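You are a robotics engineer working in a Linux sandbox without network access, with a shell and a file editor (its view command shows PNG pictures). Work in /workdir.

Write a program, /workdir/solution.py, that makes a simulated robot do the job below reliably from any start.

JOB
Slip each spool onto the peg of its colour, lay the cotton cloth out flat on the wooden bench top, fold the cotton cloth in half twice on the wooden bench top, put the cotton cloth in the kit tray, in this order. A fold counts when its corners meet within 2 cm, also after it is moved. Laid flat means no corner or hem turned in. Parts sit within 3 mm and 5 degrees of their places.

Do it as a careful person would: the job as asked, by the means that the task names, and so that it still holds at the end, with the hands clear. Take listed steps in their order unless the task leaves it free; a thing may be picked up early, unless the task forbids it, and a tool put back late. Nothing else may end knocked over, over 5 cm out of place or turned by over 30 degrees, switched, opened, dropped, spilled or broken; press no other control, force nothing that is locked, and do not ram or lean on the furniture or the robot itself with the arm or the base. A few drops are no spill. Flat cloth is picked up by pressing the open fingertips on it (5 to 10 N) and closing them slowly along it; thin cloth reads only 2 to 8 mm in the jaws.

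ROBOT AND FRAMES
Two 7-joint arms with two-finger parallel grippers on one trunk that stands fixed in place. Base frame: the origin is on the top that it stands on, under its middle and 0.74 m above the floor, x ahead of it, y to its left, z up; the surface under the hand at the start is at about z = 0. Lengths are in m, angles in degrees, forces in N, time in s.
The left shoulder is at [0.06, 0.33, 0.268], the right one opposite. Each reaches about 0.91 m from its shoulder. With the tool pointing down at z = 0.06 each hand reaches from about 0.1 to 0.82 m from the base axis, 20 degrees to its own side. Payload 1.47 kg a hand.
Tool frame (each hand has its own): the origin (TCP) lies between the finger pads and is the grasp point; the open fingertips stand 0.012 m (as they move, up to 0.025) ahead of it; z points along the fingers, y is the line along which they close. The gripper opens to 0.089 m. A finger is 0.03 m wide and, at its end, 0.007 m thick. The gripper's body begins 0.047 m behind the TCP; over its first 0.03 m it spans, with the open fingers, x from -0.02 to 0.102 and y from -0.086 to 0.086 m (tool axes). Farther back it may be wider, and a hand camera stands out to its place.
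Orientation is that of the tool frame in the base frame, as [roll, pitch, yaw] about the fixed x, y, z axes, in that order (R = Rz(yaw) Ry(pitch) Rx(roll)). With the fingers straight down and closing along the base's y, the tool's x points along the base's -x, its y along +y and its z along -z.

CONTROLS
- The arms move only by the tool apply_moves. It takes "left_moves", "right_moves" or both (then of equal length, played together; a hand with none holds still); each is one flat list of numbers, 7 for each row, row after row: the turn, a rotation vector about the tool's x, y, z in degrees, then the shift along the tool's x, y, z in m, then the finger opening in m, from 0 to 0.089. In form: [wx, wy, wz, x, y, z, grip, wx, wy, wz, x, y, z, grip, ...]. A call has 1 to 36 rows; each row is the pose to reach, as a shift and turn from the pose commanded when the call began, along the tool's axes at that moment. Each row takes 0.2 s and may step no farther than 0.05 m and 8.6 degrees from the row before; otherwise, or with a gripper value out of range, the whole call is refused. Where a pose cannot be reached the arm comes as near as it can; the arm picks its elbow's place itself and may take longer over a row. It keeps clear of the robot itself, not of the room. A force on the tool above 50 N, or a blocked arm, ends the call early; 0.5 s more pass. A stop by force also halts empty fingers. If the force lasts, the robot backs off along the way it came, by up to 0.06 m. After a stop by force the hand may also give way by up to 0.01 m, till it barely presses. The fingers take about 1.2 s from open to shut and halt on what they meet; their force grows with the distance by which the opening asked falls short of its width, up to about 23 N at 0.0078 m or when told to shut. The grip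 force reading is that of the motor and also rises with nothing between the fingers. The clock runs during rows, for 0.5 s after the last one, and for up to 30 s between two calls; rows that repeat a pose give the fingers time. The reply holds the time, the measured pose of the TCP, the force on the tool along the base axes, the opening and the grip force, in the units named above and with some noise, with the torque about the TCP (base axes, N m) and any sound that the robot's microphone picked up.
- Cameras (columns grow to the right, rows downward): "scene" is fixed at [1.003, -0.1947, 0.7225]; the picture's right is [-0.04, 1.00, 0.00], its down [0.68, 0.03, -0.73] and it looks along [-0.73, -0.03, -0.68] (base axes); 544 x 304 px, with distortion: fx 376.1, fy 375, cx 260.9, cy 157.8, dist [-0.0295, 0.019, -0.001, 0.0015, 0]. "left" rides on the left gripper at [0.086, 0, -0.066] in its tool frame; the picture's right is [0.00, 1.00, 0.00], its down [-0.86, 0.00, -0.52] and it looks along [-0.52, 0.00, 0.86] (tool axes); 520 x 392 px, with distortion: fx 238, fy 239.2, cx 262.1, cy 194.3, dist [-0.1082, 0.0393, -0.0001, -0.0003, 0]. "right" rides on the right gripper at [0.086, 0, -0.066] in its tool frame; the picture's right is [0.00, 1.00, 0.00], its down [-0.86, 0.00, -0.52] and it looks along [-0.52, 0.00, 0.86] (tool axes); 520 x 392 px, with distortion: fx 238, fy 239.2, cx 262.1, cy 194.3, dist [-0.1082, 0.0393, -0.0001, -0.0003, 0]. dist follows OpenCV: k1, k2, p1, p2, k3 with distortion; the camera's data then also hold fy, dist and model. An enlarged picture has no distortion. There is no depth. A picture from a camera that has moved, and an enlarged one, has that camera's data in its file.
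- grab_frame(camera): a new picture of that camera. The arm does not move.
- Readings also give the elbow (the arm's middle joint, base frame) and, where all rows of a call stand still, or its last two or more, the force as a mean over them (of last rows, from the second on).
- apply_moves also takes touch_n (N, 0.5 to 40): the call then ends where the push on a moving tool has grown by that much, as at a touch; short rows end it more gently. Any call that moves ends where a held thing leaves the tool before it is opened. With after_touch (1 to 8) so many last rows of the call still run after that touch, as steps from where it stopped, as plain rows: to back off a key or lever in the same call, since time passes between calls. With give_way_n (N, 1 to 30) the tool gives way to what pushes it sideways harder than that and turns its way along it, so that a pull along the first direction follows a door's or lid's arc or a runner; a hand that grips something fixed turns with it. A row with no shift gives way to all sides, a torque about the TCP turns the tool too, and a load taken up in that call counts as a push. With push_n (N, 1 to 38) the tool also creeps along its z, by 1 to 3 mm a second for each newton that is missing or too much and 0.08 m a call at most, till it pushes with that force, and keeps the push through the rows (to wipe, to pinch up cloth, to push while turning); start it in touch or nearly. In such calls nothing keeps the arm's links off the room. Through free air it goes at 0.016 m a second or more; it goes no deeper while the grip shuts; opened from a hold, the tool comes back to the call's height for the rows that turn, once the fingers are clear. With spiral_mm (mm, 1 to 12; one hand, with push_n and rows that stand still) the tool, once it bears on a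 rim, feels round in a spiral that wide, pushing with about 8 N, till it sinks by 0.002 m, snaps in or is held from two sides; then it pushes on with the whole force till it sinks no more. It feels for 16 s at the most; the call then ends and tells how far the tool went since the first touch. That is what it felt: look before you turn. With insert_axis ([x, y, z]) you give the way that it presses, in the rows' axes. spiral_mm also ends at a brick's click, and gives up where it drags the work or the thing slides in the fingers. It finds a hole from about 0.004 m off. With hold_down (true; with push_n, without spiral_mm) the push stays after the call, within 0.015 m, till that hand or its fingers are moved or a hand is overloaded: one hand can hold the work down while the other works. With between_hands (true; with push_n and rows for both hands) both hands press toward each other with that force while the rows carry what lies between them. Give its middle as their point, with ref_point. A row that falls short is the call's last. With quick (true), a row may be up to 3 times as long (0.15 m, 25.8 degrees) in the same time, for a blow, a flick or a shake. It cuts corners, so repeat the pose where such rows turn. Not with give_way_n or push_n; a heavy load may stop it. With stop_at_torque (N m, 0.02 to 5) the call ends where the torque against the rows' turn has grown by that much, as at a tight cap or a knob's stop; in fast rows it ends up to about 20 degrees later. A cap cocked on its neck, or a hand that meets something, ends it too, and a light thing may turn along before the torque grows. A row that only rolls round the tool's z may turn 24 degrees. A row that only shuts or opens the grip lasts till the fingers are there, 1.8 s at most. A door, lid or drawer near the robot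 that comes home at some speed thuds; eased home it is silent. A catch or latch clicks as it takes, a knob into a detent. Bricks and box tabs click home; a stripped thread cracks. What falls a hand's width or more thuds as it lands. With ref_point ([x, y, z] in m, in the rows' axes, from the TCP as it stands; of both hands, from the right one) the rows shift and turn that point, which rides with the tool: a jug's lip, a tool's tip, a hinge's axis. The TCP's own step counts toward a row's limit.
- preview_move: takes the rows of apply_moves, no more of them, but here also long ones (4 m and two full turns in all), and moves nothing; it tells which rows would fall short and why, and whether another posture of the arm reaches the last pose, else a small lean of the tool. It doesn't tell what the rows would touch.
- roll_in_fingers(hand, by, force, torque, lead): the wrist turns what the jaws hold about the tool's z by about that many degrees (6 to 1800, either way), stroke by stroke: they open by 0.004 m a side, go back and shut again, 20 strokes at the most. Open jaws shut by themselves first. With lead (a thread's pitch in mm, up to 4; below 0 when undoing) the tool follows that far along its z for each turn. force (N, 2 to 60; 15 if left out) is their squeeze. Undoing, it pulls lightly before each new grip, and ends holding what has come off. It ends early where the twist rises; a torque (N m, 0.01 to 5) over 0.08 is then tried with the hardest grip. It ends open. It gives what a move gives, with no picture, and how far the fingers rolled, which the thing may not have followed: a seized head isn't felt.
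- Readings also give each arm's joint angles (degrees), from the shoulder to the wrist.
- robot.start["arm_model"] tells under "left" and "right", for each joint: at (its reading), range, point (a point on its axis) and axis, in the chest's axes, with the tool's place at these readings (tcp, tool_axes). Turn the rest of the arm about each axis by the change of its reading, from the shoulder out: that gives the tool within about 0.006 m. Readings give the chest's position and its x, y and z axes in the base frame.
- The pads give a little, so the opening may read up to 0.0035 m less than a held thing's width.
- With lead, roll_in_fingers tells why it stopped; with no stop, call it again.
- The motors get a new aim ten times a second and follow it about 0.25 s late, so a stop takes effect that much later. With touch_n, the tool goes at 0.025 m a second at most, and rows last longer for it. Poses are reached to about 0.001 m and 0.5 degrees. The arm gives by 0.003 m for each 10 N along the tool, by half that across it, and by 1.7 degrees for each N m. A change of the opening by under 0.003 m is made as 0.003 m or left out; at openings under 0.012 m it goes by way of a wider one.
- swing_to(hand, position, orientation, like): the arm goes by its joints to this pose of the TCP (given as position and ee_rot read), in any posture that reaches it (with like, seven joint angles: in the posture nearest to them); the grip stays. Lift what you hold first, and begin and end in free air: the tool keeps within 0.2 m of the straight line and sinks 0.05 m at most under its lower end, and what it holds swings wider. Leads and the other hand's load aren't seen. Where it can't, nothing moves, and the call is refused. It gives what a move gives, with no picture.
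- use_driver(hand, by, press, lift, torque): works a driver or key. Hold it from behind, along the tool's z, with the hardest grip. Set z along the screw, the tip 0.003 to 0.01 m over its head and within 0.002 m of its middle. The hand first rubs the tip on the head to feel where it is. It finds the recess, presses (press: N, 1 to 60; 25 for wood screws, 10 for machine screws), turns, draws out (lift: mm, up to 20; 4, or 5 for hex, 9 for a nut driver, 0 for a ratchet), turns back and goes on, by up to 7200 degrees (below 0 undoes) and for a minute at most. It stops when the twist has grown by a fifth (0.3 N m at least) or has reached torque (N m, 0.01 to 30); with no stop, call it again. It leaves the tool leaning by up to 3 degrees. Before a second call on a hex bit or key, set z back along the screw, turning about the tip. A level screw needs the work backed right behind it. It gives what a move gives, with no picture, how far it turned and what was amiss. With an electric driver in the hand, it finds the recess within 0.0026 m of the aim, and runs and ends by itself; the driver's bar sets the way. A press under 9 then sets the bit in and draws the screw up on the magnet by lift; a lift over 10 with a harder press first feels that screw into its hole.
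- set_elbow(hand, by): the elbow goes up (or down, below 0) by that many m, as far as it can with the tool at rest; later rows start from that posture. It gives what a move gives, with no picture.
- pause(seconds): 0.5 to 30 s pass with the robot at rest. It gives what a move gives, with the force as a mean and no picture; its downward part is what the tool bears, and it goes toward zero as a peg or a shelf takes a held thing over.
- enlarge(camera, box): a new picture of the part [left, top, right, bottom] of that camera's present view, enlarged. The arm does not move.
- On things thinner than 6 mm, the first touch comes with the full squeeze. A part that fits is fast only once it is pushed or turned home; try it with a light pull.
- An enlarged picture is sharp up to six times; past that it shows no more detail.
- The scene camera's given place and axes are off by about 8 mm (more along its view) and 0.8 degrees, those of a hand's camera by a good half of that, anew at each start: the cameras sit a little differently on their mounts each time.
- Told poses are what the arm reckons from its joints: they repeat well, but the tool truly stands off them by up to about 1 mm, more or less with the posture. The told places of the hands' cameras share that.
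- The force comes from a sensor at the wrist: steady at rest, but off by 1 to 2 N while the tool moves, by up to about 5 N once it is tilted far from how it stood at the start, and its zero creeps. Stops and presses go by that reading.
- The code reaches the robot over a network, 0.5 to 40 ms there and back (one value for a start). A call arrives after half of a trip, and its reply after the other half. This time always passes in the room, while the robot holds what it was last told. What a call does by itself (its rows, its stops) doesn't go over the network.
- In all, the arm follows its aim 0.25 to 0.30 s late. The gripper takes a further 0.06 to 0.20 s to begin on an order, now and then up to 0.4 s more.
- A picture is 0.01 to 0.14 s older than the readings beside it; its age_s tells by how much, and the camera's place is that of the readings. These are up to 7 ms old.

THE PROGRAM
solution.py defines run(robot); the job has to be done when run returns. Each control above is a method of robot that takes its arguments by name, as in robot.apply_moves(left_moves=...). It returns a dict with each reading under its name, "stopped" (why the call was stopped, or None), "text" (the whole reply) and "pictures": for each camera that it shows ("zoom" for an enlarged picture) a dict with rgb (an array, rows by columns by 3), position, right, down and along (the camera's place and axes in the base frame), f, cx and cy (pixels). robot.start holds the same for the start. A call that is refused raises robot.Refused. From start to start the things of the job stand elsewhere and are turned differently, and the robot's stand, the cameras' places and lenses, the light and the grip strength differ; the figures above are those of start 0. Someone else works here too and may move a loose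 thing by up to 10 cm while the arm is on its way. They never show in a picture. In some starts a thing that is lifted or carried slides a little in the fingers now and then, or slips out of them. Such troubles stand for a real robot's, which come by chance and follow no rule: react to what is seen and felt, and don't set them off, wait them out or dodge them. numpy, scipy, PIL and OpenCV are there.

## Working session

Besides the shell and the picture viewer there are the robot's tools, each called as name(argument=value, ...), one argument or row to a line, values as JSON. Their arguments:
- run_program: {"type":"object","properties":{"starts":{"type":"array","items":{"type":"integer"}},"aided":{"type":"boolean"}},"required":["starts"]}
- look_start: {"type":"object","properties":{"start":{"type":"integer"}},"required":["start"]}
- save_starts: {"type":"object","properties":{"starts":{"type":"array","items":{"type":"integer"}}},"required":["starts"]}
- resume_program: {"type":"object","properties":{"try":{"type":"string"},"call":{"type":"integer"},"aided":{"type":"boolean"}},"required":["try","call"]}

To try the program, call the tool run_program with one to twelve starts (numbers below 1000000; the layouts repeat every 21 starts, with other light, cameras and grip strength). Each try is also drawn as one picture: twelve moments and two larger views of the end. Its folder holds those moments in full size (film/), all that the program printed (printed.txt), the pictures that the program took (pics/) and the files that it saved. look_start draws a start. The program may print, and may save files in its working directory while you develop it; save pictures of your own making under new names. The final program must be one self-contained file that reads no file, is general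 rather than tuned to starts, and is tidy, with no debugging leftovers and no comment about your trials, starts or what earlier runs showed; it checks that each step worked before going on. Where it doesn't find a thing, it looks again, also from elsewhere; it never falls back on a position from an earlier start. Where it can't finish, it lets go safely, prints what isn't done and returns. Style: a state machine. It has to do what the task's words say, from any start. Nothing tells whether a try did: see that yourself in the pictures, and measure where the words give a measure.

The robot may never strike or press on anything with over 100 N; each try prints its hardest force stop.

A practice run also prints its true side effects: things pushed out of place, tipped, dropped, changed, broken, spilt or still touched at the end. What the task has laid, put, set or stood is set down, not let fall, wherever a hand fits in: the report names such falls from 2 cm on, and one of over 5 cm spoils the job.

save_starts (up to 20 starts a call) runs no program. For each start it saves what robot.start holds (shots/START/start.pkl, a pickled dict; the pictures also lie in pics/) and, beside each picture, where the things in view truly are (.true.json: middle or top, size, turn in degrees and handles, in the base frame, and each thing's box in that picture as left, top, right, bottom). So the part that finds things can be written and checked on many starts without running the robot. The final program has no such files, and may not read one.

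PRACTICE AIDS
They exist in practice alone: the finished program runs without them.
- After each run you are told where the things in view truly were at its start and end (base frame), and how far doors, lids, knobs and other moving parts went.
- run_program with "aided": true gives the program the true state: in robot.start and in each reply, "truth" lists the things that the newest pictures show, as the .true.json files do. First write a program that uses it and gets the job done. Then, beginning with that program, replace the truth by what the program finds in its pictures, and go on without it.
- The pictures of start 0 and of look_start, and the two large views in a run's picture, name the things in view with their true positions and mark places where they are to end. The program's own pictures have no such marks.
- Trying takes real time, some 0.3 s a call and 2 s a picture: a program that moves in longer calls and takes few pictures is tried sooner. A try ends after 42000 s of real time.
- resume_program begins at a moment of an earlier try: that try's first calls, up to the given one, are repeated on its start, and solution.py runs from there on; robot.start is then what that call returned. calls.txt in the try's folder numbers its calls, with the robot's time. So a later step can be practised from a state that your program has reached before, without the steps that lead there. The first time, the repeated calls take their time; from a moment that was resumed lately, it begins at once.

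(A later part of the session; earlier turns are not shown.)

```bash
cd /workdir; cat src/a_arms.py
```

```text
"""Spools onto their pegs; cloth laid flat, folded twice and put in the kit tray."""
import collections
import contextlib
import copy
import itertools

import cv2
import numpy as np
from scipy import ndimage, optimize, spatial
from scipy.spatial.transform import Rotation

HANDS = ('left', 'right')
SIDE = {'left': 1, 'right': -1}
OTHER = {'left': 'right', 'right': 'left'}
OPEN = 0.089
DOWN = np.diag([-1.0, 1.0, -1.0])


# ---------------------------------------------------------------- small geometry

def unit(v):
    v = np.asarray(v, float)
    return v / max(np.linalg.norm(v), 1e-12)


def perp(v):
    return np.array([-v[1], v[0]])


def bearing(v):
    return float(np.degrees(np.arctan2(v[1], v[0])))


def towards(angle):
    return np.array([np.cos(np.radians(angle)), np.sin(np.radians(angle))])


def wrap(angle):
    return (angle + 180.0) % 360.0 - 180.0


def dist(a, b):
    return float(np.linalg.norm(np.asarray(a) - np.asarray(b)))


def turn_between(a, b):
    return float(np.degrees(np.arccos(np.clip((np.trace(a.T @ b) - 1) / 2, -1, 1))))


def tool_axes(yaw, lean_x=0.0, lean_y=0.0):
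    """Fingers down, the hand camera looking towards `yaw`; then the fingers lean towards x and y."""
    lean, turn = Rotation.from_rotvec([[lean_y, -lean_x, 0], [0, 0, yaw]], degrees=True).as_matrix()
    return lean @ turn @ DOWN


def fingertips(pose):
    """From the TCP to the middle between the fingertips, at the height of their lowest edge."""
    rot = tool_axes(*pose[3:6])
    ahead = 0.0245 - 0.0125 * np.clip((pose[6] - 0.035) / 0.054, 0, 1) ** 1.6
    return ahead * rot[:, 2] - [0, 0, 0.012 * abs(rot[2, 0]) + (pose[6] / 2 + 0.006) * abs(rot[2, 1])]


class Trouble(Exception):
    """A step did not go as planned; the state machine looks again and decides anew."""


# ---------------------------------------------------------------- the arms

class Arm:
    """Kinematics of one arm, and its shape as a set of balls."""
    RADII = np.array([.065, .065, .07, .055, .055, .055, .065, .06, .05, .05, .05, .055, .05, .06,
                      .048, .028, .04, .04, .036, .036, .034, .025, .022, .028, .028, .018, .018])
    HAND = slice(14, None)
    LENGTH = 0.247

    def __init__(self, hand, model, chest):
        self.hand = hand
        self.at = np.array(model['at'])
        self.low, self.high = np.array(model['range']).T
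        self.axis = np.array([unit(a) for a in model['axis']])
        self.point = np.array(model['point']) + chest
        self.tcp = np.array(model['tcp']) + chest
        self.tool = Rotation.from_matrix(np.array(model['tool_axes']).T).as_matrix()
        self.base = self.point[0, :2]

    def forward(self, q):
        turns = Rotation.from_rotvec(self.axis * (q - self.at)[:, None], degrees=True).as_matrix()
        rot, shift, points, axes = np.eye(3), np.zeros(3), [], []
        for turn, axis, point in zip(turns, self.axis, self.point):
            points.append(rot @ point + shift)
            axes.append(rot @ axis)
            shift = shift + rot @ (point - turn @ point)
            rot = rot @ turn
        return np.array(points), np.array(axes), rot @ self.tcp + shift, rot @ self.tool

    def inverse(self, q, position, rot, steps=12, spare=4, free=1.0):
        """The joints that reach the pose with the least motion from q, or None. `free` is zero for joints that are to stay."""
        q = np.array(q, float)
        for _ in range(steps):
            points, axes, here, now = self.forward(q)
            error = np.r_[position - here, 0.3 * Rotation.from_matrix(rot @ now.T).as_rotvec()]
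            if np.linalg.norm(error) < 5e-4:
                return q if np.all((q > self.low + spare) & (q < self.high - spare)) else None
            jac = np.vstack([np.cross(axes, position - points).T, 0.3 * axes.T]) * free
            step = np.degrees(jac.T @ np.linalg.solve(jac @ jac.T + 1e-5 * np.eye(6), error))
            q += step * min(1.0, 20 / np.abs(step).max())
        return None

    def balls(self, q, grip):
        points, axes, tcp, rot = self.forward(q)
        shoulder, upper, elbow, wrist = points[0], points[2], points[3], points[4]
        bend = wrist + axes[4] * ((elbow - wrist) @ axes[4])
        top = tcp + rot[:, 2] * ((wrist - tcp) @ rot[:, 2])
        links = [shoulder * [1, 1, 0.2], shoulder * [1, 1, 0.6], shoulder,
                 0.67 * shoulder + 0.33 * upper, 0.33 * shoulder + 0.67 * upper, upper, elbow, bend,
                 0.75 * bend + 0.25 * wrist, 0.5 * (bend + wrist), 0.25 * bend + 0.75 * wrist, wrist, top,
                 elbow + 0.09 * SIDE[self.hand] * axes[3]]
        half = grip / 2
        hand = np.array([[0, 0, -.19], [0, .04 * SIDE[self.hand], -.165], [0, .018, -.135], [0, -.018, -.135],
                         [0, .022, -.085], [0, -.022, -.085], [-.028, 0, -.11], [.093, 0, -.073], [.06, 0, -.1],
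                         [0, half + .018, -.04], [0, -half - .018, -.04], [0, half, .005], [0, -half, .005]])
        return np.vstack([links, tcp + hand @ rot.T])

    def azimuth(self, position):
        return bearing(position[:2] - self.base)

    def ease(self, pose, recline):
        """Leans the tool so that the arm is not stretched out, nor its upper part reclined by more than this."""
        pose = pose.copy()
        for _ in range(30):
            along = tool_axes(*pose[3:6])[:, 2]
            top = pose[:3] - self.LENGTH * along - self.point[0]
            out = unit(top[:2])
            wrist = np.array([np.linalg.norm(top[:2]), top[2]]) - 0.076 * unit([-along[2], along[:2] @ out])
            span = np.linalg.norm(wrist)
            opening = np.arccos(np.clip((span ** 2 - 0.0347) / (0.5954 * span), -1, 1))
            back = np.degrees(np.arctan2(wrist[1], wrist[0]) + opening) - 79.8
            if span > 0.632:
                pose[4:6] += 2 * out
            elif back > recline or span < 0.146:
                pose[4:6] -= 2 * out
            else:
                break
        return pose


class Rig:
    """Moves the two arms through waypoints, after playing each path through on the arm model.

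    A pose is [x, y, z, yaw, lean_x, lean_y, opening]. A waypoint is a dict of what changes:
    p (place), tip (place of the fingertips), z, by (shift), yaw, lean, grip; rows and step slow it down; ease lets the tool lean.
    """
    REAR_LIMIT = -0.175
    RACK_FRONT = 0.08
    ELBOW_SWAY = 0.14
    SWING_HEIGHT = 0.16
    POLE = np.array([[0.0, 0.0, z, r] for z, r in [(.04, .06), (.1, .06)] + [(z, .03) for z in np.arange(.15, .9, .04)]])

    def __init__(self, robot):
        self.robot = robot
        self.now = robot.start
        chest = np.array(self.now['chest position'])
        self.arm = {h: Arm(h, self.now['arm_model'][h], chest) for h in HANDS}
        self.grip = {h: min(self.width(h), OPEN) for h in HANDS}
        self.right_edge = -0.47
        self.things = self.POLE

    def call(self, control, **arguments):
        try:
            reply = getattr(self.robot, control)(**arguments)
        except self.robot.Refused as refusal:
            raise Trouble(f'{control} was refused: {refusal}')
        if 'left_position' in reply:
            self.now = reply
        return reply

    def position(self, hand):
        return np.array(self.now[hand + '_position'], float)

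    def axes(self, hand):
        return Rotation.from_euler('xyz', self.now[hand + '_ee_rot'], degrees=True).as_matrix()

    def joints(self, hand):
        return np.array(self.now[hand + '_joint angles'], float)

    def force(self, hand):
        return np.array(self.now[hand + '_force'], float)

    def width(self, hand):
        return self.now[hand + '_width']

    def squeeze(self, hand):
        return self.now[hand + '_gripper_force']

    def pose(self, hand):
        rot = self.axes(hand)
        lean = unit(rot[:2, 2]) * np.degrees(np.arccos(np.clip(-rot[2, 2], -1, 1)))
        upright = DOWN @ tool_axes(0, *lean).T @ rot @ DOWN
        return np.array([*self.position(hand), bearing(upright[:, 0]), *lean, self.grip[hand]])

    def state(self):
        return {h: (self.pose(h), self.joints(h)) for h in HANDS}

    def _next_pose(self, hand, pose, way, recline):
        arm, goal = self.arm[hand], pose.copy()
        goal[:3] = np.add(way.get('p', way.get('tip', goal[:3])), way.get('by', 0.0))
        goal[2] = way.get('z', goal[2])
        goal[4:6] = way.get('lean', goal[4:6])
        goal[6] = way.get('grip', goal[6])
        goal[3] += wrap(way.get('yaw', goal[3]) - goal[3])
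        for _ in range(2 if 'tip' in way else 1):
            if 'tip' in way:
                goal[:3] = np.array(way['tip']) - fingertips(goal)
            if way.get('ease'):
                goal = arm.ease(goal, recline)
        if 'tip' in way:
            goal[:3] = np.array(way['tip']) - fingertips(goal)
        return goal

    def pose_at(self, hand, way, recline=29):
        """The pose at a waypoint, whatever the pose before it."""
        return self._next_pose(hand, np.r_[self.pose(hand)[:4], 0, 0, self.grip[hand]], way, recline)

    def gap(self, balls):
        """How far the arms are from each other, from the pole, from the wall and rack behind them and from swaying out."""
        radii = Arm.RADII
        gaps = [(spatial.distance.cdist(balls['left'], balls['right']) - radii[:, None] - radii).min()]
        beside = np.maximum(balls['right'][:, :2] - [self.RACK_FRONT, self.right_edge - 0.015], 0)
        gaps.append((np.linalg.norm(beside, axis=1) - radii).min())
        for own in balls.values():
            gaps.append((own[:, 0] - radii).min() - self.REAR_LIMIT)
            gaps.append(self.ELBOW_SWAY - abs((own[5, :2] - own[2, :2]) @ perp(unit(own[11, :2] - own[2, :2]))))
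            gaps.append((spatial.distance.cdist(own, self.things[:, :3]) - radii[:, None] - self.things[:, 3]).min())
            gaps.append((np.linalg.norm(own[Arm.HAND, None] - own[:3], axis=2) - radii[Arm.HAND, None] - radii[:3]).min() + 0.015)
        return min(gaps)

    def plan(self, ways, state=None, margin=1.0):
        """Rows for the hands and the state after them, or None if the path cannot be followed safely.

        Paths are chosen with a full margin, so that small errors in the state do not bar them later.
        """
        ways = {h: [w] if isinstance(w, dict) else w for h, w in ways.items()}
        eased = any(way.get('ease') for own in ways.values() for way in own)
        for recline in (29, 21, 12) if eased else (29,):
            planned = self._play(ways, dict(state or self.state()), recline, margin)
            if planned:
                return planned
        return None

    def _play(self, ways, state, recline, margin, step=0.047, turn=7.7):
        balls = {h: self.arm[h].balls(state[h][1], state[h][0][6]) for h in HANDS}
        least = min(0.0, self.gap(balls) - 0.004) - 0.006 * (1 - margin)
        rows = {h: [] for h in ways}
        for index in range(max(map(len, ways.values()))):
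            legs, count = {}, 1
            for hand, own in ways.items():
                way = own[index] if index < len(own) else {}
                pose = state[hand][0]
                change = self._next_pose(hand, pose, way, recline) - pose
                swept = 10 * turn_between(*(tool_axes(*(pose + t * change)[3:6]) for t in (0.45, 0.55)))
                count = max(count, way.get('rows', 1), int(np.ceil(swept / turn)),
                            int(np.ceil(np.linalg.norm(change[:3]) / way.get('step', step))))
                legs[hand] = pose, change
            for k in range(1, count + 1):
                for hand, (pose, change) in legs.items():
                    row = pose + change * k / count
                    rows[hand].append(row)
                    if k % 2 == 0 or k == count:
                        q = self.arm[hand].inverse(state[hand][1], row[:3], tool_axes(*row[3:6]), spare=4 * margin)
                        if q is None:
                            return None
                        state[hand] = row, q
                        balls[hand] = self.arm[hand].balls(q, row[6])
                if (k % 2 == 0 or k == count) and self.gap(balls) < least:
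                    return None
        return rows, state

    def can(self, *stages, state=None):
        """The state after these stages of waypoints, or None."""
        state = state or self.state()
        for ways in stages:
            planned = self.plan(ways, state)
            if planned is None:
                return None
            state = planned[1]
        return state

    def move(self, ways, **options):
        """Follows the waypoints. Returns why the motion was stopped, or None."""
        planned = self.plan(ways) or self.plan(ways, margin=0.0)
        if planned is None:
            raise Trouble('no safe path')
        rows = planned[0]
        for first in range(0, len(next(iter(rows.values()))), 36):
            moves = {}
            for hand, own in rows.items():
                rot, here, flat = self.axes(hand), self.position(hand), []
                for row in own[first:first + 36]:
                    flat += [*Rotation.from_matrix(rot.T @ tool_axes(*row[3:6])).as_rotvec(degrees=True),
                             *(rot.T @ (row[:3] - here)), np.clip(row[6], 0, OPEN)]
                moves[hand + '_moves'] = [round(float(x), 5) for x in flat]
            stopped = self.call('apply_moves', **moves, **options)['stopped']
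            for hand in rows:
                asked = moves[hand + '_moves'][-1]
                self.grip[hand] = min(self.width(hand), OPEN) if stopped and asked > 0.01 else asked
            if stopped:
                return stopped
            if 'push_n' not in options:
                for hand, own in rows.items():
                    if dist(self.position(hand), own[first:first + 36][-1][:3]) > 0.015:
                        return 'the arm fell short'
        return None

    def go(self, ways, **options):
        stopped = self.move(ways, **options)
        if stopped:
            raise Trouble(stopped)

    def posture(self, hand, pose, flipped=False):
        """Joints for the pose with the elbow up, or None. With a flipped wrist, a tool that leans sideways is far from the joints' limits."""
        arm, rot = self.arm[hand], tool_axes(*pose[3:6])
        wrist = pose[:3] - Arm.LENGTH * rot[:, 2]
        azimuth = arm.azimuth(wrist)
        if flipped:
            return arm.inverse([-SIDE[hand] * azimuth, 40, 0, 130, -90, -55, 10], pose[:3], rot, steps=25, free=np.arange(7) != 2)
        q = [-SIDE[hand] * azimuth, -15, 0, 125, 0, 65, SIDE[hand] * wrap(pose[3] - azimuth - 180)]
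        for share in np.linspace(1, 0, 1 + int(np.linalg.norm(pose[4:6]) / 25), endpoint=False)[::-1]:
            rot = tool_axes(pose[3], *(share * pose[4:6]))
            q = None if q is None else arm.inverse(q, wrist + Arm.LENGTH * rot[:, 2], rot, steps=25, free=np.arange(7) != 2)
        return q

    def gap_in(self, state):
        return self.gap({h: self.arm[h].balls(q, pose[6]) for h, (pose, q) in state.items()})

    def stance(self, ways):
        """The state with the hands at these waypoints and the elbows up, or None if that is not safe."""
        for recline in (29, 21, 12) if any(way.get('ease') for way in ways.values()) else (29,):
            state = self.state()
            for hand, way in ways.items():
                pose = self.pose_at(hand, way, recline)
                state[hand] = pose, self.posture(hand, pose, way.get('flipped'))
            if all(q is not None for _, q in state.values()) and self.gap_in(state) >= 0:
                return state
        return None

    def _swung(self, swings, state):
        """The state after these swings, given as (hand, pose, joints), or None if one of them is not safe."""
        state = dict(state)
        least = min(0.0, self.gap_in(state) - 0.004)
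        for hand, pose, last in swings:
            first = state[hand][1]
            for share in np.linspace(0.1, 1, 10):
                state[hand] = pose, first + share * (last - first)
                if self.gap_in(state) < least:
                    return None
        return state

    def swing(self, hand, pose, q):
        orientation = Rotation.from_matrix(tool_axes(*pose[3:6])).as_euler('xyz', degrees=True)
        reply = self.call('swing_to', hand=hand, position=pose[:3].tolist(), orientation=orientation.tolist(), like=q.tolist())
        if reply['stopped']:
            raise Trouble(reply['stopped'])

    def _lifts(self, hands, z):
        """Stages that take those of the hands up that are lower than z, and the state after them."""
        stages, state = [], self.state()
        for hand in hands:
            if state[hand][0][2] < z - 0.01:
                outward = 0.04 * towards(self.arm[hand].azimuth(state[hand][0]))
                for more in ({}, dict(lean=(0, 0)), dict(by=[*-outward, 0]), dict(by=[*outward, 0])):
                    stage = {hand: dict(z=z, ease=True, **more)}
                    after = self.can(stage, state=state)
                    if after:
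                        stages, state = stages + [stage], after
                        break
        return stages, state

    def rise(self, hands, z):
        for stage in self._lifts(hands, z)[0]:
            self.go(stage)

    def reach(self, ways, *stages):
        """Takes empty hands through free air to these waypoints, elbows up, if the stages can follow. Returns whether it did."""
        goal = self.stance(ways)
        if not goal or not self.can(*stages, state=goal):
            return False
        final = {h: dict(p=goal[h][0][:3], yaw=goal[h][0][3], lean=goal[h][0][4:6], grip=goal[h][0][6], flipped=ways[h].get('flipped')) for h in ways}
        after = self.can(final)
        if not (after and all(np.abs(after[h][1] - goal[h][1]).max() < 14 for h in ways) and self.can(*stages, state=after)):
            route = self._route(final, stages)
            if route is None:
                return False
            self.rise(final, self.SWING_HEIGHT)
            for swing in route:
                self.swing(*swing)
        final = {h: way for h, way in final.items() if dist(self.position(h), way['p']) > 0.003 or abs(self.grip[h] - way['grip']) > 0.002
                 or turn_between(self.axes(h), tool_axes(way['yaw'], *way['lean'])) > 2}
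        if final:
            self.go(final)
        return True

    def _route(self, final, stages):
        """Swings that end near these waypoints, if need be by way of a roomy pose in front of the arm, or None."""
        state = self._lifts(final, self.SWING_HEIGHT)[1]
        roomy = {h: np.array([0.52, 0.33 * SIDE[h], 0.28, 180, 0, 0, self.grip[h]]) for h in final}
        for back in (0.0, 0.06, -0.06):
            near = self.stance({h: dict(way, by=[*(-back * towards(self.arm[h].azimuth(way['p']))), 0], z=max(way['p'][2], self.SWING_HEIGHT),
                                        ease=way['p'][2] < self.SWING_HEIGHT) for h, way in final.items()})
            if not near or not self.can(final, *stages, state=near):
                continue
            moving = [h for h in final if np.abs(state[h][1] - near[h][1]).max() > 3]
            for count, order in itertools.product(range(len(moving) + 1), itertools.permutations(moving)):
                for detour in itertools.permutations(moving, count):
                    route = [(h, roomy[h], self.posture(h, roomy[h])) for h in detour] + [(h, *near[h]) for h in order]
                    if self._swung(route, state):
                        return route
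        return None
```

```bash
cd /workdir; cat src/b_sight.py src/c_kit.py src/d_outline.py
```

```text
# ---------------------------------------------------------------- pictures

class View:
    """A picture with the place of its camera. Its colours are scaled so that the bench's wood is (1, 1, 1).

    `fix` is the mounting error of the camera: a shift and a rotation vector in the frame of the tool.
    """

    def __init__(self, picture, tool, wood, fix=np.zeros(6)):
        self.picture, self.tool, self.wood = picture, tool, wood
        self.rgb = ((picture['rgb'] + 4.0) / wood).astype(np.float32)
        turn = tool @ Rotation.from_rotvec(fix[3:]).as_matrix() @ tool.T
        self.position = np.array(picture['position']) + tool @ fix[:3]
        self.axes = turn @ np.array([picture['right'], picture['down'], picture['along']], float).T
        self.matrix = np.array([[picture['f'], 0, picture['cx']], [0, picture.get('fy', picture['f']), picture['cy']], [0, 0, 1.0]])
        self.lens = np.array(picture.get('dist', np.zeros(5)), float)

    def placed(self, position, axes):
        other = copy.copy(self)
        other.position, other.axes = position, axes
        return other

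    def refixed(self, fix):
        plain = np.array([self.picture[k] for k in ('right', 'down', 'along')], float).T
        return self.placed(self.picture['position'] + self.tool @ fix[:3],
                           self.tool @ Rotation.from_rotvec(fix[3:]).as_matrix() @ self.tool.T @ plain)

    def project(self, points):
        seen = (np.asarray(points, float) - self.position) @ self.axes
        flat = seen[..., :2] / np.maximum(seen[..., 2:], 1e-3)
        x, y = np.moveaxis(np.clip(flat, -2, 2), -1, 0)
        k1, k2, p1, p2, k3 = self.lens
        r2 = x * x + y * y
        gain = 1 + r2 * (k1 + r2 * (k2 + r2 * k3))
        bent = np.stack([x * gain + 2 * p1 * x * y + p2 * (r2 + 2 * x * x), y * gain + p1 * (r2 + 2 * y * y) + 2 * p2 * x * y], -1)
        return bent * self.matrix.diagonal()[:2] + self.matrix[:2, 2]

    def ground(self, pixels):
        flat = cv2.undistortPoints(np.asarray(pixels, float).reshape(-1, 1, 2), self.matrix, self.lens)[:, 0]
        rays = np.c_[flat, np.ones(len(flat))] @ self.axes.T
        return self.position[:2] - rays[:, :2] * self.position[2] / np.minimum(rays[:, 2:], -1e-3)

    def middle(self):
        return self.ground([self.matrix[0, 2], 0.7 * self.matrix[1, 2]])[0]

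    def sample(self, places, z):
        """The colours at these places (rows by columns by 2) and heights, and which of them are in the picture."""
        pixels = self.project(np.dstack([places, np.broadcast_to(z, places.shape[:2])])).astype(np.float32)
        inside = np.all((pixels > 2) & (pixels < np.array(self.rgb.shape[1::-1]) - 3), axis=-1)
        rgb = cv2.remap(self.rgb, pixels[..., 0], pixels[..., 1], cv2.INTER_CUBIC)
        return np.where(inside[..., None], np.maximum(rgb, 0.02), np.float32(1)), inside


class Chart:
    """A raster over the bench: columns run along `heading`, rows along the direction 90 degrees to its left."""

    def __init__(self, centre, half, step, heading=0.0):
        self.centre, self.step = np.array(centre[:2], float), step
        self.axes = np.array([towards(heading), towards(heading + 90)])
        self.middle = np.round(np.broadcast_to(half, 2) / step)
        columns, rows = np.meshgrid(*(np.arange(2 * m + 1) for m in self.middle))
        self.points = self.place(np.stack([columns, rows], -1))

    def place(self, pixels):
        return self.centre + (np.asarray(pixels) - self.middle) * self.step @ self.axes

    def pixel(self, points):
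        return (np.asarray(points) - self.centre) @ self.axes.T / self.step + self.middle

    def read(self, image, points):
        return ndimage.map_coordinates(image.astype(np.float32), np.moveaxis(self.pixel(points), -1, 0)[::-1], order=1)

    def ring_mean(self, image, inner, outer):
        span = np.arange(-int(outer / self.step), int(outer / self.step) + 1) * self.step
        radius = np.hypot(span, span[:, None])
        ring = (radius >= inner) & (radius <= outer)
        return cv2.filter2D(image.astype(np.float32), -1, ring / ring.sum())

    def peaks(self, score, least, apart):
        best = (score > least) & (score == ndimage.maximum_filter(score, 2 * int(apart / self.step) + 1))
        found = []
        for point in self.points[best][np.argsort(-score[best])]:
            if all(dist(point, other) > apart for other in found):
                found.append(point)
        return found


def blur(image, sigma):
    return cv2.GaussianBlur(image.astype(np.float32), (0, 0), sigma)


def disc(radius):
    return cv2.getStructuringElement(cv2.MORPH_ELLIPSE, (2 * int(radius) + 1,) * 2)


def tint(rgb):
    return np.log(rgb[..., ::2] / rgb[..., 1:2])


def off_tint(rgb, wanted):
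    return np.linalg.norm(tint(rgb) - wanted, axis=-1)


def is_wood(rgb):
    return (off_tint(rgb, (0, 0)) < 0.17) & (rgb[..., 1] > 0.4)


def wood_colour(rgb):
    """The colour of the wood in a raw picture, or None if there is too little of it."""
    red, green, blue = np.moveaxis(blur(rgb, 1.5), -1, 0)
    wood = (red > 1.12 * blue) & (red > 1.02 * green) & (red < 1.5 * green) & (blue > 0.5 * red) & (red > 70) & (red < 250)
    return np.median(rgb[wood], axis=0) + 4.0 if wood.mean() > 0.2 else None


def wood_grain(chart, view):
    """The fine pattern of the wood as seen on the bench's plane, and where there is wood."""
    rgb, inside = view.sample(chart.points, 0.0)
    wood = cv2.erode((inside & is_wood(blur(rgb, 1))).astype(np.uint8), disc(2)).astype(np.float32)
    light = np.log(rgb[..., 1:].mean(-1))
    grain = (blur(light, 0.8) - blur(light * wood, 4) / (blur(wood, 4) + 1e-6)) * wood
    return np.clip(grain, -0.04, 0.04), wood > 0


def match_grain(chart, first, second, reach, size=14):
    """Patches of wood seen in both pictures: their places in each, and how firmly the grain pins them down."""
    (a, in_a), (b, in_b) = first, second
    both = cv2.blur((in_a & in_b).astype(np.float32), (2 * size + 1,) * 2)
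    edge, found = size + reach, []
    for row, column in itertools.product(*(range(edge, length - edge, size) for length in a.shape)):
        if both[row, column] < 0.9:
            continue
        patch = a[row - size:row + size + 1, column - size:column + size + 1]
        score = cv2.matchTemplate(b[row - edge:row + edge + 1, column - edge:column + edge + 1], patch, cv2.TM_CCOEFF_NORMED)
        i, j = np.unravel_index(score.argmax(), score.shape)
        if score[i, j] < 0.55 or not (0 < i < 2 * reach and 0 < j < 2 * reach):
            continue
        s = score[i - 1:i + 2, j - 1:j + 2].astype(float)
        cross = (s[2, 2] + s[0, 0] - s[2, 0] - s[0, 2]) / 4
        peak = -np.array([[s[1, 0] + s[1, 2] - 2 * s[1, 1], cross], [cross, s[0, 1] + s[2, 1] - 2 * s[1, 1]]])
        if np.linalg.eigvalsh(peak)[0] > 0.005:
            shift = np.linalg.solve(peak, [(s[1, 2] - s[1, 0]) / 2, (s[2, 1] - s[0, 1]) / 2]) + [j - reach, i - reach]
            found.append(([*chart.place([column, row]), 0], [*chart.place([column, row] + shift), 0],
                          np.linalg.cholesky(peak / (1.05 - s[1, 1])) / chart.step))
    return found


def calibrate(views, chart, bare):
    """The mounting error that makes the bare wood look the same in all views of a hand camera, or None."""
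    fix = np.zeros(6)
    for reach in (12, 6, 3):
        now = [view.refixed(fix) for view in views]
        grains = [(grain, wood & bare) for grain, wood in (wood_grain(chart, view) for view in now)]
        pairs = []
        for i, j in itertools.combinations(range(len(views)), 2):
            found = match_grain(chart, grains[i], grains[j], reach)
            if found:
                here, there, firm = map(np.array, zip(*found))
                pairs.append((i, j, now[i].project(here), now[j].project(there), firm))
        if not pairs:
            return None

        def misfit(guess):
            seen = [view.refixed(guess) for view in views]
            apart = [np.einsum('ni,nij->nj', seen[i].ground(a) - seen[j].ground(b), firm).ravel() for i, j, a, b, firm in pairs]
            return np.concatenate(apart + [guess / 0.04])

        for scale in (0.2 * reach, 0.05 * reach):
            fix = optimize.least_squares(misfit, fix, loss='cauchy', f_scale=scale, x_scale=0.01, ftol=1e-5).x
    return fix if np.sum(np.abs(misfit(fix)).reshape(-1, 2).max(1) < 0.4) > 60 else None


def bench_edges(views, chart):
    """The front and the right edge of the bench: beyond them, the wood of the floor shifts from view to view."""
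    alike, power = 0.0, 0.0
    for (a, in_a), (b, in_b) in itertools.combinations([wood_grain(chart, view) for view in views], 2):
        alike, power = alike + a * b, power + (a * a + b * b) / 2 * (in_a & in_b)
    vote = np.where(power > 0, blur(alike, 2) / (blur(power, 2) + 1e-9) - 0.4, -0.02)
    front, right = vote.shape[1] - 1, 0
    for _ in range(2):
        front = np.cumsum(vote[right:].sum(0)).argmax()
        right = len(vote) - 1 - np.cumsum(vote[::-1, :front].sum(1)).argmax()
    return chart.place([front, right]) + [-0.011, 0.015]


class Eyes:
    """The two hand cameras."""

    def __init__(self, rig):
        self.rig = rig
        self.fix = {hand: np.zeros(6) for hand in HANDS}
        self.wood, self.mount = {}, {}

    def _view(self, hand, picture):
        wood = wood_colour(picture['rgb'])
        if wood is not None:
            self.wood[hand] = wood
        return View(picture, self.rig.axes(hand), self.wood.get(hand, np.array([205.0, 171.0, 140.0])), self.fix[hand])

    def wide(self, hand):
        view = self._view(hand, self.rig.call('grab_frame', camera=hand)['pictures'][hand])
        plain = view.refixed(np.zeros(6))
        self.mount[hand] = plain.placed(view.tool.T @ (plain.position - self.rig.position(hand)), view.tool.T @ plain.axes)
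        return view

    def close(self, hand, centre, half, heights=(0.0,)):
        """An enlarged picture of what lies within `half` of this place."""
        mount, tool = self.mount[hand], self.rig.axes(hand)
        camera = mount.placed(self.rig.position(hand) + tool @ mount.position, tool @ mount.axes)
        pixels = camera.project([[*(centre[:2] + half * towards(a)), z] for a in range(0, 360, 30) for z in heights])
        frame = np.array(mount.rgb.shape[1::-1])
        size = frame * np.clip((np.ptp(pixels, axis=0) / frame).max(), 0.17, 1.0)
        corner = np.clip((pixels.min(0) + pixels.max(0) - size) / 2, 0, frame - size)
        if size[0] > 0.85 * frame[0]:
            return self.wide(hand)
        box = [int(v) for v in (*corner, *(corner + size))]
        return self._view(hand, self.rig.call('enlarge', camera=hand, box=box)['pictures']['zoom'])


# ---------------------------------------------------------------- finding the tray and the spools

COLOURS = {'purple': (0.11, 0.72), 'green': (-0.62, -0.12), 'yellow': (0.01, -0.61), 'red': (0.62, 0.08)}
CREAM = (-0.1, 0.02)
TRAY_FLOOR, SPOOL_TOP = 0.006, 0.048
PEG_PITCH = 0.06


def fit_circle(chart, inner, centre, radius, slack):
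    """The middle of a circle of about this radius within which `inner` is high."""
    rays = np.array([towards(a) for a in range(0, 360, 6)])
    for reach in (slack, slack / 2):
        radii = radius + np.linspace(-reach, reach, 41)
        fall = -np.gradient(chart.read(inner, centre + rays[:, None] * radii[:, None]), axis=1)
        edge, terms = radii[fall.argmax(1)], np.c_[rays, np.ones(len(rays))]
        weight = sharp = np.clip(fall.max(1), 1e-6, np.median(fall.max(1)) + 1e-6)
        for _ in range(8):
            fit = np.linalg.lstsq(terms * weight[:, None], edge * weight, rcond=None)[0]
            weight = sharp / np.hypot(1, (terms @ fit - edge) / 0.0003)
        centre, radius = centre + fit[:2], fit[2]
    return centre


def find_spools(view, centre, half, z=SPOOL_TOP):
    """Upright spools with their top at this height: an even cream ring round a dark hole."""
    chart = Chart(centre, half, float(np.clip(half / 200, 0.0004, 0.0012)))
    rgb, inside = view.sample(chart.points, z)
    light = np.log(blur(rgb, 0.7).min(-1))
    ring = chart.ring_mean(light, 0.0075, 0.0135)
    rough = np.sqrt(np.maximum(chart.ring_mean(light ** 2, 0.0075, 0.0135) - ring ** 2, 0))
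    cream = (off_tint(chart.ring_mean(rgb, 0.0075, 0.0135), CREAM) < 0.15) & (chart.ring_mean(inside, 0, 0.0135) > 0.99)
    score = np.minimum(ring - chart.ring_mean(light, 0, 0.004), 0.9) - 3 * rough
    return [fit_circle(chart, -blur(np.exp(light), 1), point, 0.005, 0.0025) for point in chart.peaks(score * cream, 0.15, 0.02)]


def find_discs(view, centre, half):
    """The coloured discs at the feet of empty pegs, as (place, colour)."""
    chart = Chart(centre, half, float(np.clip(half / 150, 0.0005, 0.0015)))
    rgb = blur(view.sample(chart.points, TRAY_FLOOR + 0.001)[0], 1)
    found = []
    for colour, wanted in COLOURS.items():
        match = off_tint(rgb, wanted) < 0.3
        score = chart.ring_mean(match, 0, 0.018) - chart.ring_mean(match, 0.024, 0.03)
        for point in chart.peaks(score, 0.72, 0.03):
            found.append((fit_circle(chart, tint(rgb) @ unit(wanted), point, 0.021, 0.004), colour))
    return found


def twine_colour(view, spot):
    """The colour on the side of an upright spool that faces the camera, or None."""
    facing = bearing(view.position[:2] - spot)
    around = np.array([[spot + 0.014 * towards(facing + a) for a in range(-50, 51, 5)]] * 12)
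    rgb = view.sample(around, np.linspace(TRAY_FLOOR + 0.006, SPOOL_TOP - 0.01, 12)[:, None])[0]
    shares = {colour: np.mean(off_tint(rgb, wanted) < 0.33) for colour, wanted in COLOURS.items()}
    colour = max(shares, key=shares.get)
    return colour if shares[colour] > 0.3 else None


class Tray:
    """The kit tray, placed by its row of pegs. `across` points from the pegs to the large compartment."""

    def __init__(self, pegs, colours, across):
        self.pegs, self.colours = dict(zip(colours, pegs)), colours
        self.along = unit(pegs[-1] - pegs[0])
        self.across = perp(self.along) * np.sign(perp(self.along) @ across)
        self.row = np.mean(pegs, axis=0)
        self.centre = self.row + 0.1275 * self.across
        self.bay = self.row + 0.159 * self.across
        self.filled, self.loose = [], []

    def distance(self, points):
        """How far these points are outside the tray."""
        local = np.abs((np.asarray(points) - self.centre) @ np.array([self.along, self.across]).T)
        return np.linalg.norm(np.maximum(local - [0.131, 0.161], 0), axis=-1)

    def balls(self):
        """The rim and the spools on their pegs, as rows of place and radius."""
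        corners = self.centre + np.array([[1, 1], [-1, 1], [-1, -1], [1, -1]]) * [0.127, 0.157] @ [self.along, self.across]
        rim = np.vstack([np.linspace(a, b, 24, endpoint=False) for a, b in zip(corners, np.roll(corners, 1, axis=0))])
        return np.array([[*point, 0.016, 0.006] for point in rim] + [[*peg, 0.036, 0.02] for peg in self.pegs.values()])


def find_tray(view, centre, half, before=None):
    """The tray with its filled pegs and loose spools, or None. `before` tells the colours of pegs that are covered."""
    spools = find_spools(view, centre, half)
    marks = [(point, colour) for point, colour in find_discs(view, centre, half) if all(dist(point, s) > 0.012 for s in spools)]
    marks += [(point, None) for point in spools if before]
    best, most = None, 2.5
    for ((a, _), (b, _)), (i, j) in itertools.product(itertools.permutations(marks, 2), itertools.combinations(range(4), 2)):
        if abs(dist(a, b) - (j - i) * PEG_PITCH) > 0.01:
            continue
        slots = a + np.outer(np.arange(4) - i, (b - a) / (j - i))
        hits = {k: mark for k, slot in enumerate(slots) for mark in marks if dist(mark[0], slot) < 0.007}
        colours = before.colours if before else [colour for _, colour in hits.values()]
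        if len(set(colours)) < 4 or any(colour not in (None, colours[k]) for k, (_, colour) in hits.items()):
            continue
        step, first = np.polyfit(list(hits), [point for point, _ in hits.values()], 1)
        pegs = first + np.outer(np.arange(4) - 1.5, unit(step) * PEG_PITCH) + 1.5 * step
        loose = [s for s in spools if np.linalg.norm(pegs - s, axis=1).min() > 0.007]
        if before:
            side = perp(step) * np.sign(perp(before.along) @ before.across)
            worth = len(hits) - dist(pegs, list(before.pegs.values()))
        else:
            side, worth = sum((s - first for s in loose), np.zeros(2)), len(hits) * bool(loose)
        if worth > most:
            best, most = Tray(pegs, colours, side), worth
            best.filled, best.loose = [colours[k] for k, (_, colour) in hits.items() if colour is None], loose
    return best


# ---------------------------------------------------------------- finding the cloth

BLUE = (-0.35, 0.62)
SIZE = 0.355
STRIPE_PITCH = 0.0236

Corner = collections.namedtuple('Corner', 'place index inward onward clean')
Corner.__doc__ = """A point of the outline, with the directions of the outline before and after it, both leading away from it."""


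def fit_line(points):
    """A point and a direction; strays count little."""
    line = cv2.fitLine((points * 1000).astype(np.float32), cv2.DIST_FAIR, 1.0, 0.01, 0.01).ravel().astype(float)
    return line[2:] / 1000, line[:2] * np.sign(line[:2] @ (points[-1] - points[0]) + 1e-12)


def crossing(first, second):
    (a, u), (b, v) = first, second
    return a + u * ((b - a) @ perp(v)) / (u @ perp(v))


def cloth_mask(chart, view):
    """Where blue cloth and its white stripes are, and where the picture shows nothing of the bench."""
    rgb, inside = view.sample(chart.points, 0.003)
    rgb = blur(rgb, 0.6)
    red, blue = np.moveaxis(tint(rgb), -1, 0)
    dyed = cv2.morphologyEx(((blue - red > 0.68) & (red < -0.15) & (blue > 0.35)).astype(np.uint8), cv2.MORPH_OPEN, disc(1))
    black = cv2.morphologyEx(((rgb[..., 2] < 0.45) & (dyed == 0)).astype(np.uint8), cv2.MORPH_OPEN, disc(0.004 / chart.step))
    near = cv2.dilate(dyed, disc(0.014 / chart.step)) > 0
    mask = near & (blue - red > 0.3) & (red < -0.08) & (blue > 0.1) & (black == 0)
    return rgb, cv2.morphologyEx(mask.astype(np.uint8), cv2.MORPH_OPEN, disc(1)), ~inside | (black > 0)


class Cloth:
    """The cloth as seen from above: its outline (anticlockwise, a point each millimetre) and the run of its stripes."""

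    def __init__(self, view, centre, half):
        self.view, self.chart = view, Chart(centre, half, max(0.001, half / 350))
        rgb, mask, hidden = cloth_mask(self.chart, view)
        contours = cv2.findContours(mask, cv2.RETR_EXTERNAL, cv2.CHAIN_APPROX_NONE)[0]
        contour = max(contours, key=cv2.contourArea, default=np.zeros((1, 1, 2), np.int32))
        self.area = cv2.contourArea(contour) * self.chart.step ** 2
        if self.area < 0.001:
            raise Trouble('the cloth is not in view')
        self.mask = cv2.drawContours(np.zeros_like(mask), [contour], -1, 1, -1)
        self.centre = self.chart.points[self.mask > 0].mean(0)
        line = ndimage.gaussian_filter1d(self.chart.place(contour[::-1, 0]), 1.2, axis=0, mode='wrap')
        run = np.r_[0, np.cumsum(np.linalg.norm(np.diff(line, axis=0), axis=1))]
        self.outline = np.array([np.interp(np.arange(0, run[-1], 0.001), run, axis) for axis in line.T]).T
        hidden = cv2.dilate(np.pad(hidden[1:-1, 1:-1], 1, constant_values=True).astype(np.uint8), disc(4))
        self.cut = self.chart.read(hidden, self.outline) > 0
        self.white = blur(np.log(rgb[..., 0] / rgb[..., 2]), 0.8)
        down, right = np.gradient(self.white)
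        core = cv2.erode(self.mask, disc(0.0055 / self.chart.step))
        self.flow = np.array([down ** 2 - right ** 2, -2 * down * right, down ** 2 + right ** 2]) * core

    def along(self, first, last):
        return self.outline[np.arange(first, last, np.sign(last - first)) % len(self.outline)]

    def stripes(self, centre, radius):
        """The direction of the stripes near this place, and how well they agree on it (0 to 1)."""
        near = cv2.circle(np.zeros_like(self.mask), np.round(self.chart.pixel(centre)).astype(int), int(radius / self.chart.step), 1, -1)
        flow = self.flow[:, near > 0].sum(1)
        return towards(bearing(flow) / 2), np.hypot(*flow[:2]) / (flow[2] + 1e-9)

    def corners(self):
        """The points where the outline turns. A clean one is square, with straight edges and stripes along one of them."""
        before, after = (np.roll(self.outline, k, axis=0) - self.outline for k in (20, -20))
        angle = np.degrees(np.arctan2(after[:, 0] * before[:, 1] - after[:, 1] * before[:, 0], np.sum(after * before, axis=1))) % 360
        found = []
        for i in np.flatnonzero((angle < 140) & (angle == ndimage.minimum_filter1d(angle, 31, mode='wrap'))):
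            if self.cut[np.arange(i - 25, i + 25) % len(self.cut)].any():
                continue
            arms = [self.along(i + 5 * way, i + 42 * way) for way in (-1, 1)]
            lines = [fit_line(arm) for arm in arms]
            (_, inward), (_, onward) = lines
            crooked = max(np.std((arm - point) @ perp(way)) for arm, (point, way) in zip(arms, lines))
            run, even = self.stripes(self.outline[i] + 0.022 * (inward + onward), 0.02)
            askew = min(abs(run @ inward), abs(run @ onward))
            clean = even * np.exp(-(inward @ onward / 0.35) ** 2 - (crooked / 0.002) ** 2 - (askew / 0.35) ** 2)
            place = crossing(*lines) if clean > 0.4 else self.outline[i]
            found.append(Corner(place, i, inward, onward, float(clean)))
        return found

    def hems(self):
        """Pairs of corners that may end one hem across the stripes, the likeliest first, as (worth, first, second)."""
        count = len(self.outline)
        tangent = np.roll(self.outline, -5, axis=0) - np.roll(self.outline, 5, axis=0)
        doubled = 2 * np.arctan2(tangent[:, 1], tangent[:, 0])
        flow = [self.chart.read(blur(part, 0.005 / self.chart.step), self.outline) for part in self.flow]
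        square = -(flow[0] * np.cos(doubled) + flow[1] * np.sin(doubled)) / (flow[2] + 1e-9)
        found = []
        for a, b in itertools.permutations(self.corners(), 2):
            arc = np.arange(a.index, a.index + (b.index - a.index) % count) % count
            if dist(a.place, b.place) < 0.11:
                continue
            worth = np.sum(square[arc] + 0.2) / 355 - max(len(arc) - 380, 0) / 100
            for corner, hem in ((a, a.onward), (b, b.inward)):
                run = self.stripes(corner.place + 0.022 * (corner.inward + corner.onward), 0.02)[0]
                worth += corner.clean * (0.5 if abs(run @ hem) < 0.7 else 0.15)
            found.append((worth, a, b))
        return sorted(found, key=lambda pair: -pair[0])

    def frame(self):
        """The four straight edges nearest to the outline: their crossings (anticlockwise), and how far the outline falls short of each."""
        box = cv2.boxPoints(cv2.minAreaRect((self.outline * 1000).astype(np.float32))) / 1000
        nearest = sorted(np.linalg.norm(self.outline - corner, axis=1).argmin() for corner in box)
        lines = []
        for first, last in zip(nearest, nearest[1:] + [nearest[0] + len(self.outline)]):
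            if last - first < 40:
                return None
            lines.append(fit_line(self.along(first + 10, last - 10)))
        if any(abs(lines[k - 1][1] @ lines[k][1]) > 0.5 for k in range(4)):
            return None
        corners = np.array([crossing(lines[k - 1], lines[k]) for k in range(4)])
        return corners, np.array([np.linalg.norm(self.outline - corner, axis=1).min() for corner in corners])

    def rectangle(self, short, long, gap):
        """The corners (anticlockwise), if the cloth fills a rectangle whose shorter and longer sides lie in these ranges."""
        frame = self.frame()
        if frame is None or self.cut.any():
            return None
        corners, gaps = frame
        sides = np.sort(np.linalg.norm(corners - np.roll(corners, 1, axis=0), axis=1))
        fits = short[0] <= sides[0] and sides[1] <= short[1] and long[0] <= sides[2] and sides[3] <= long[1]
        filled = self.area / cv2.contourArea(corners.astype(np.float32))
        return corners if fits and gaps.max() <= gap and filled > 0.95 else None


def stripe_crest(view, place, across):
    """How far the middle of the nearest white stripe lies from this place, in the direction `across`."""
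    chart = Chart(place, [0.04, 0.013], 0.001, bearing(across))
    rgb = view.sample(chart.points, 0.005)[0]
    white = np.log(rgb[..., 0] / rgb[..., 2]).mean(0)
    weight = np.hanning(len(white))
    offsets = (np.arange(len(white)) - chart.middle[0]) * chart.step
    wave = np.sum(weight * (white - np.average(white, weights=weight)) * np.exp(2j * np.pi * offsets / STRIPE_PITCH))
    return np.angle(wave) * STRIPE_PITCH / (2 * np.pi)
```

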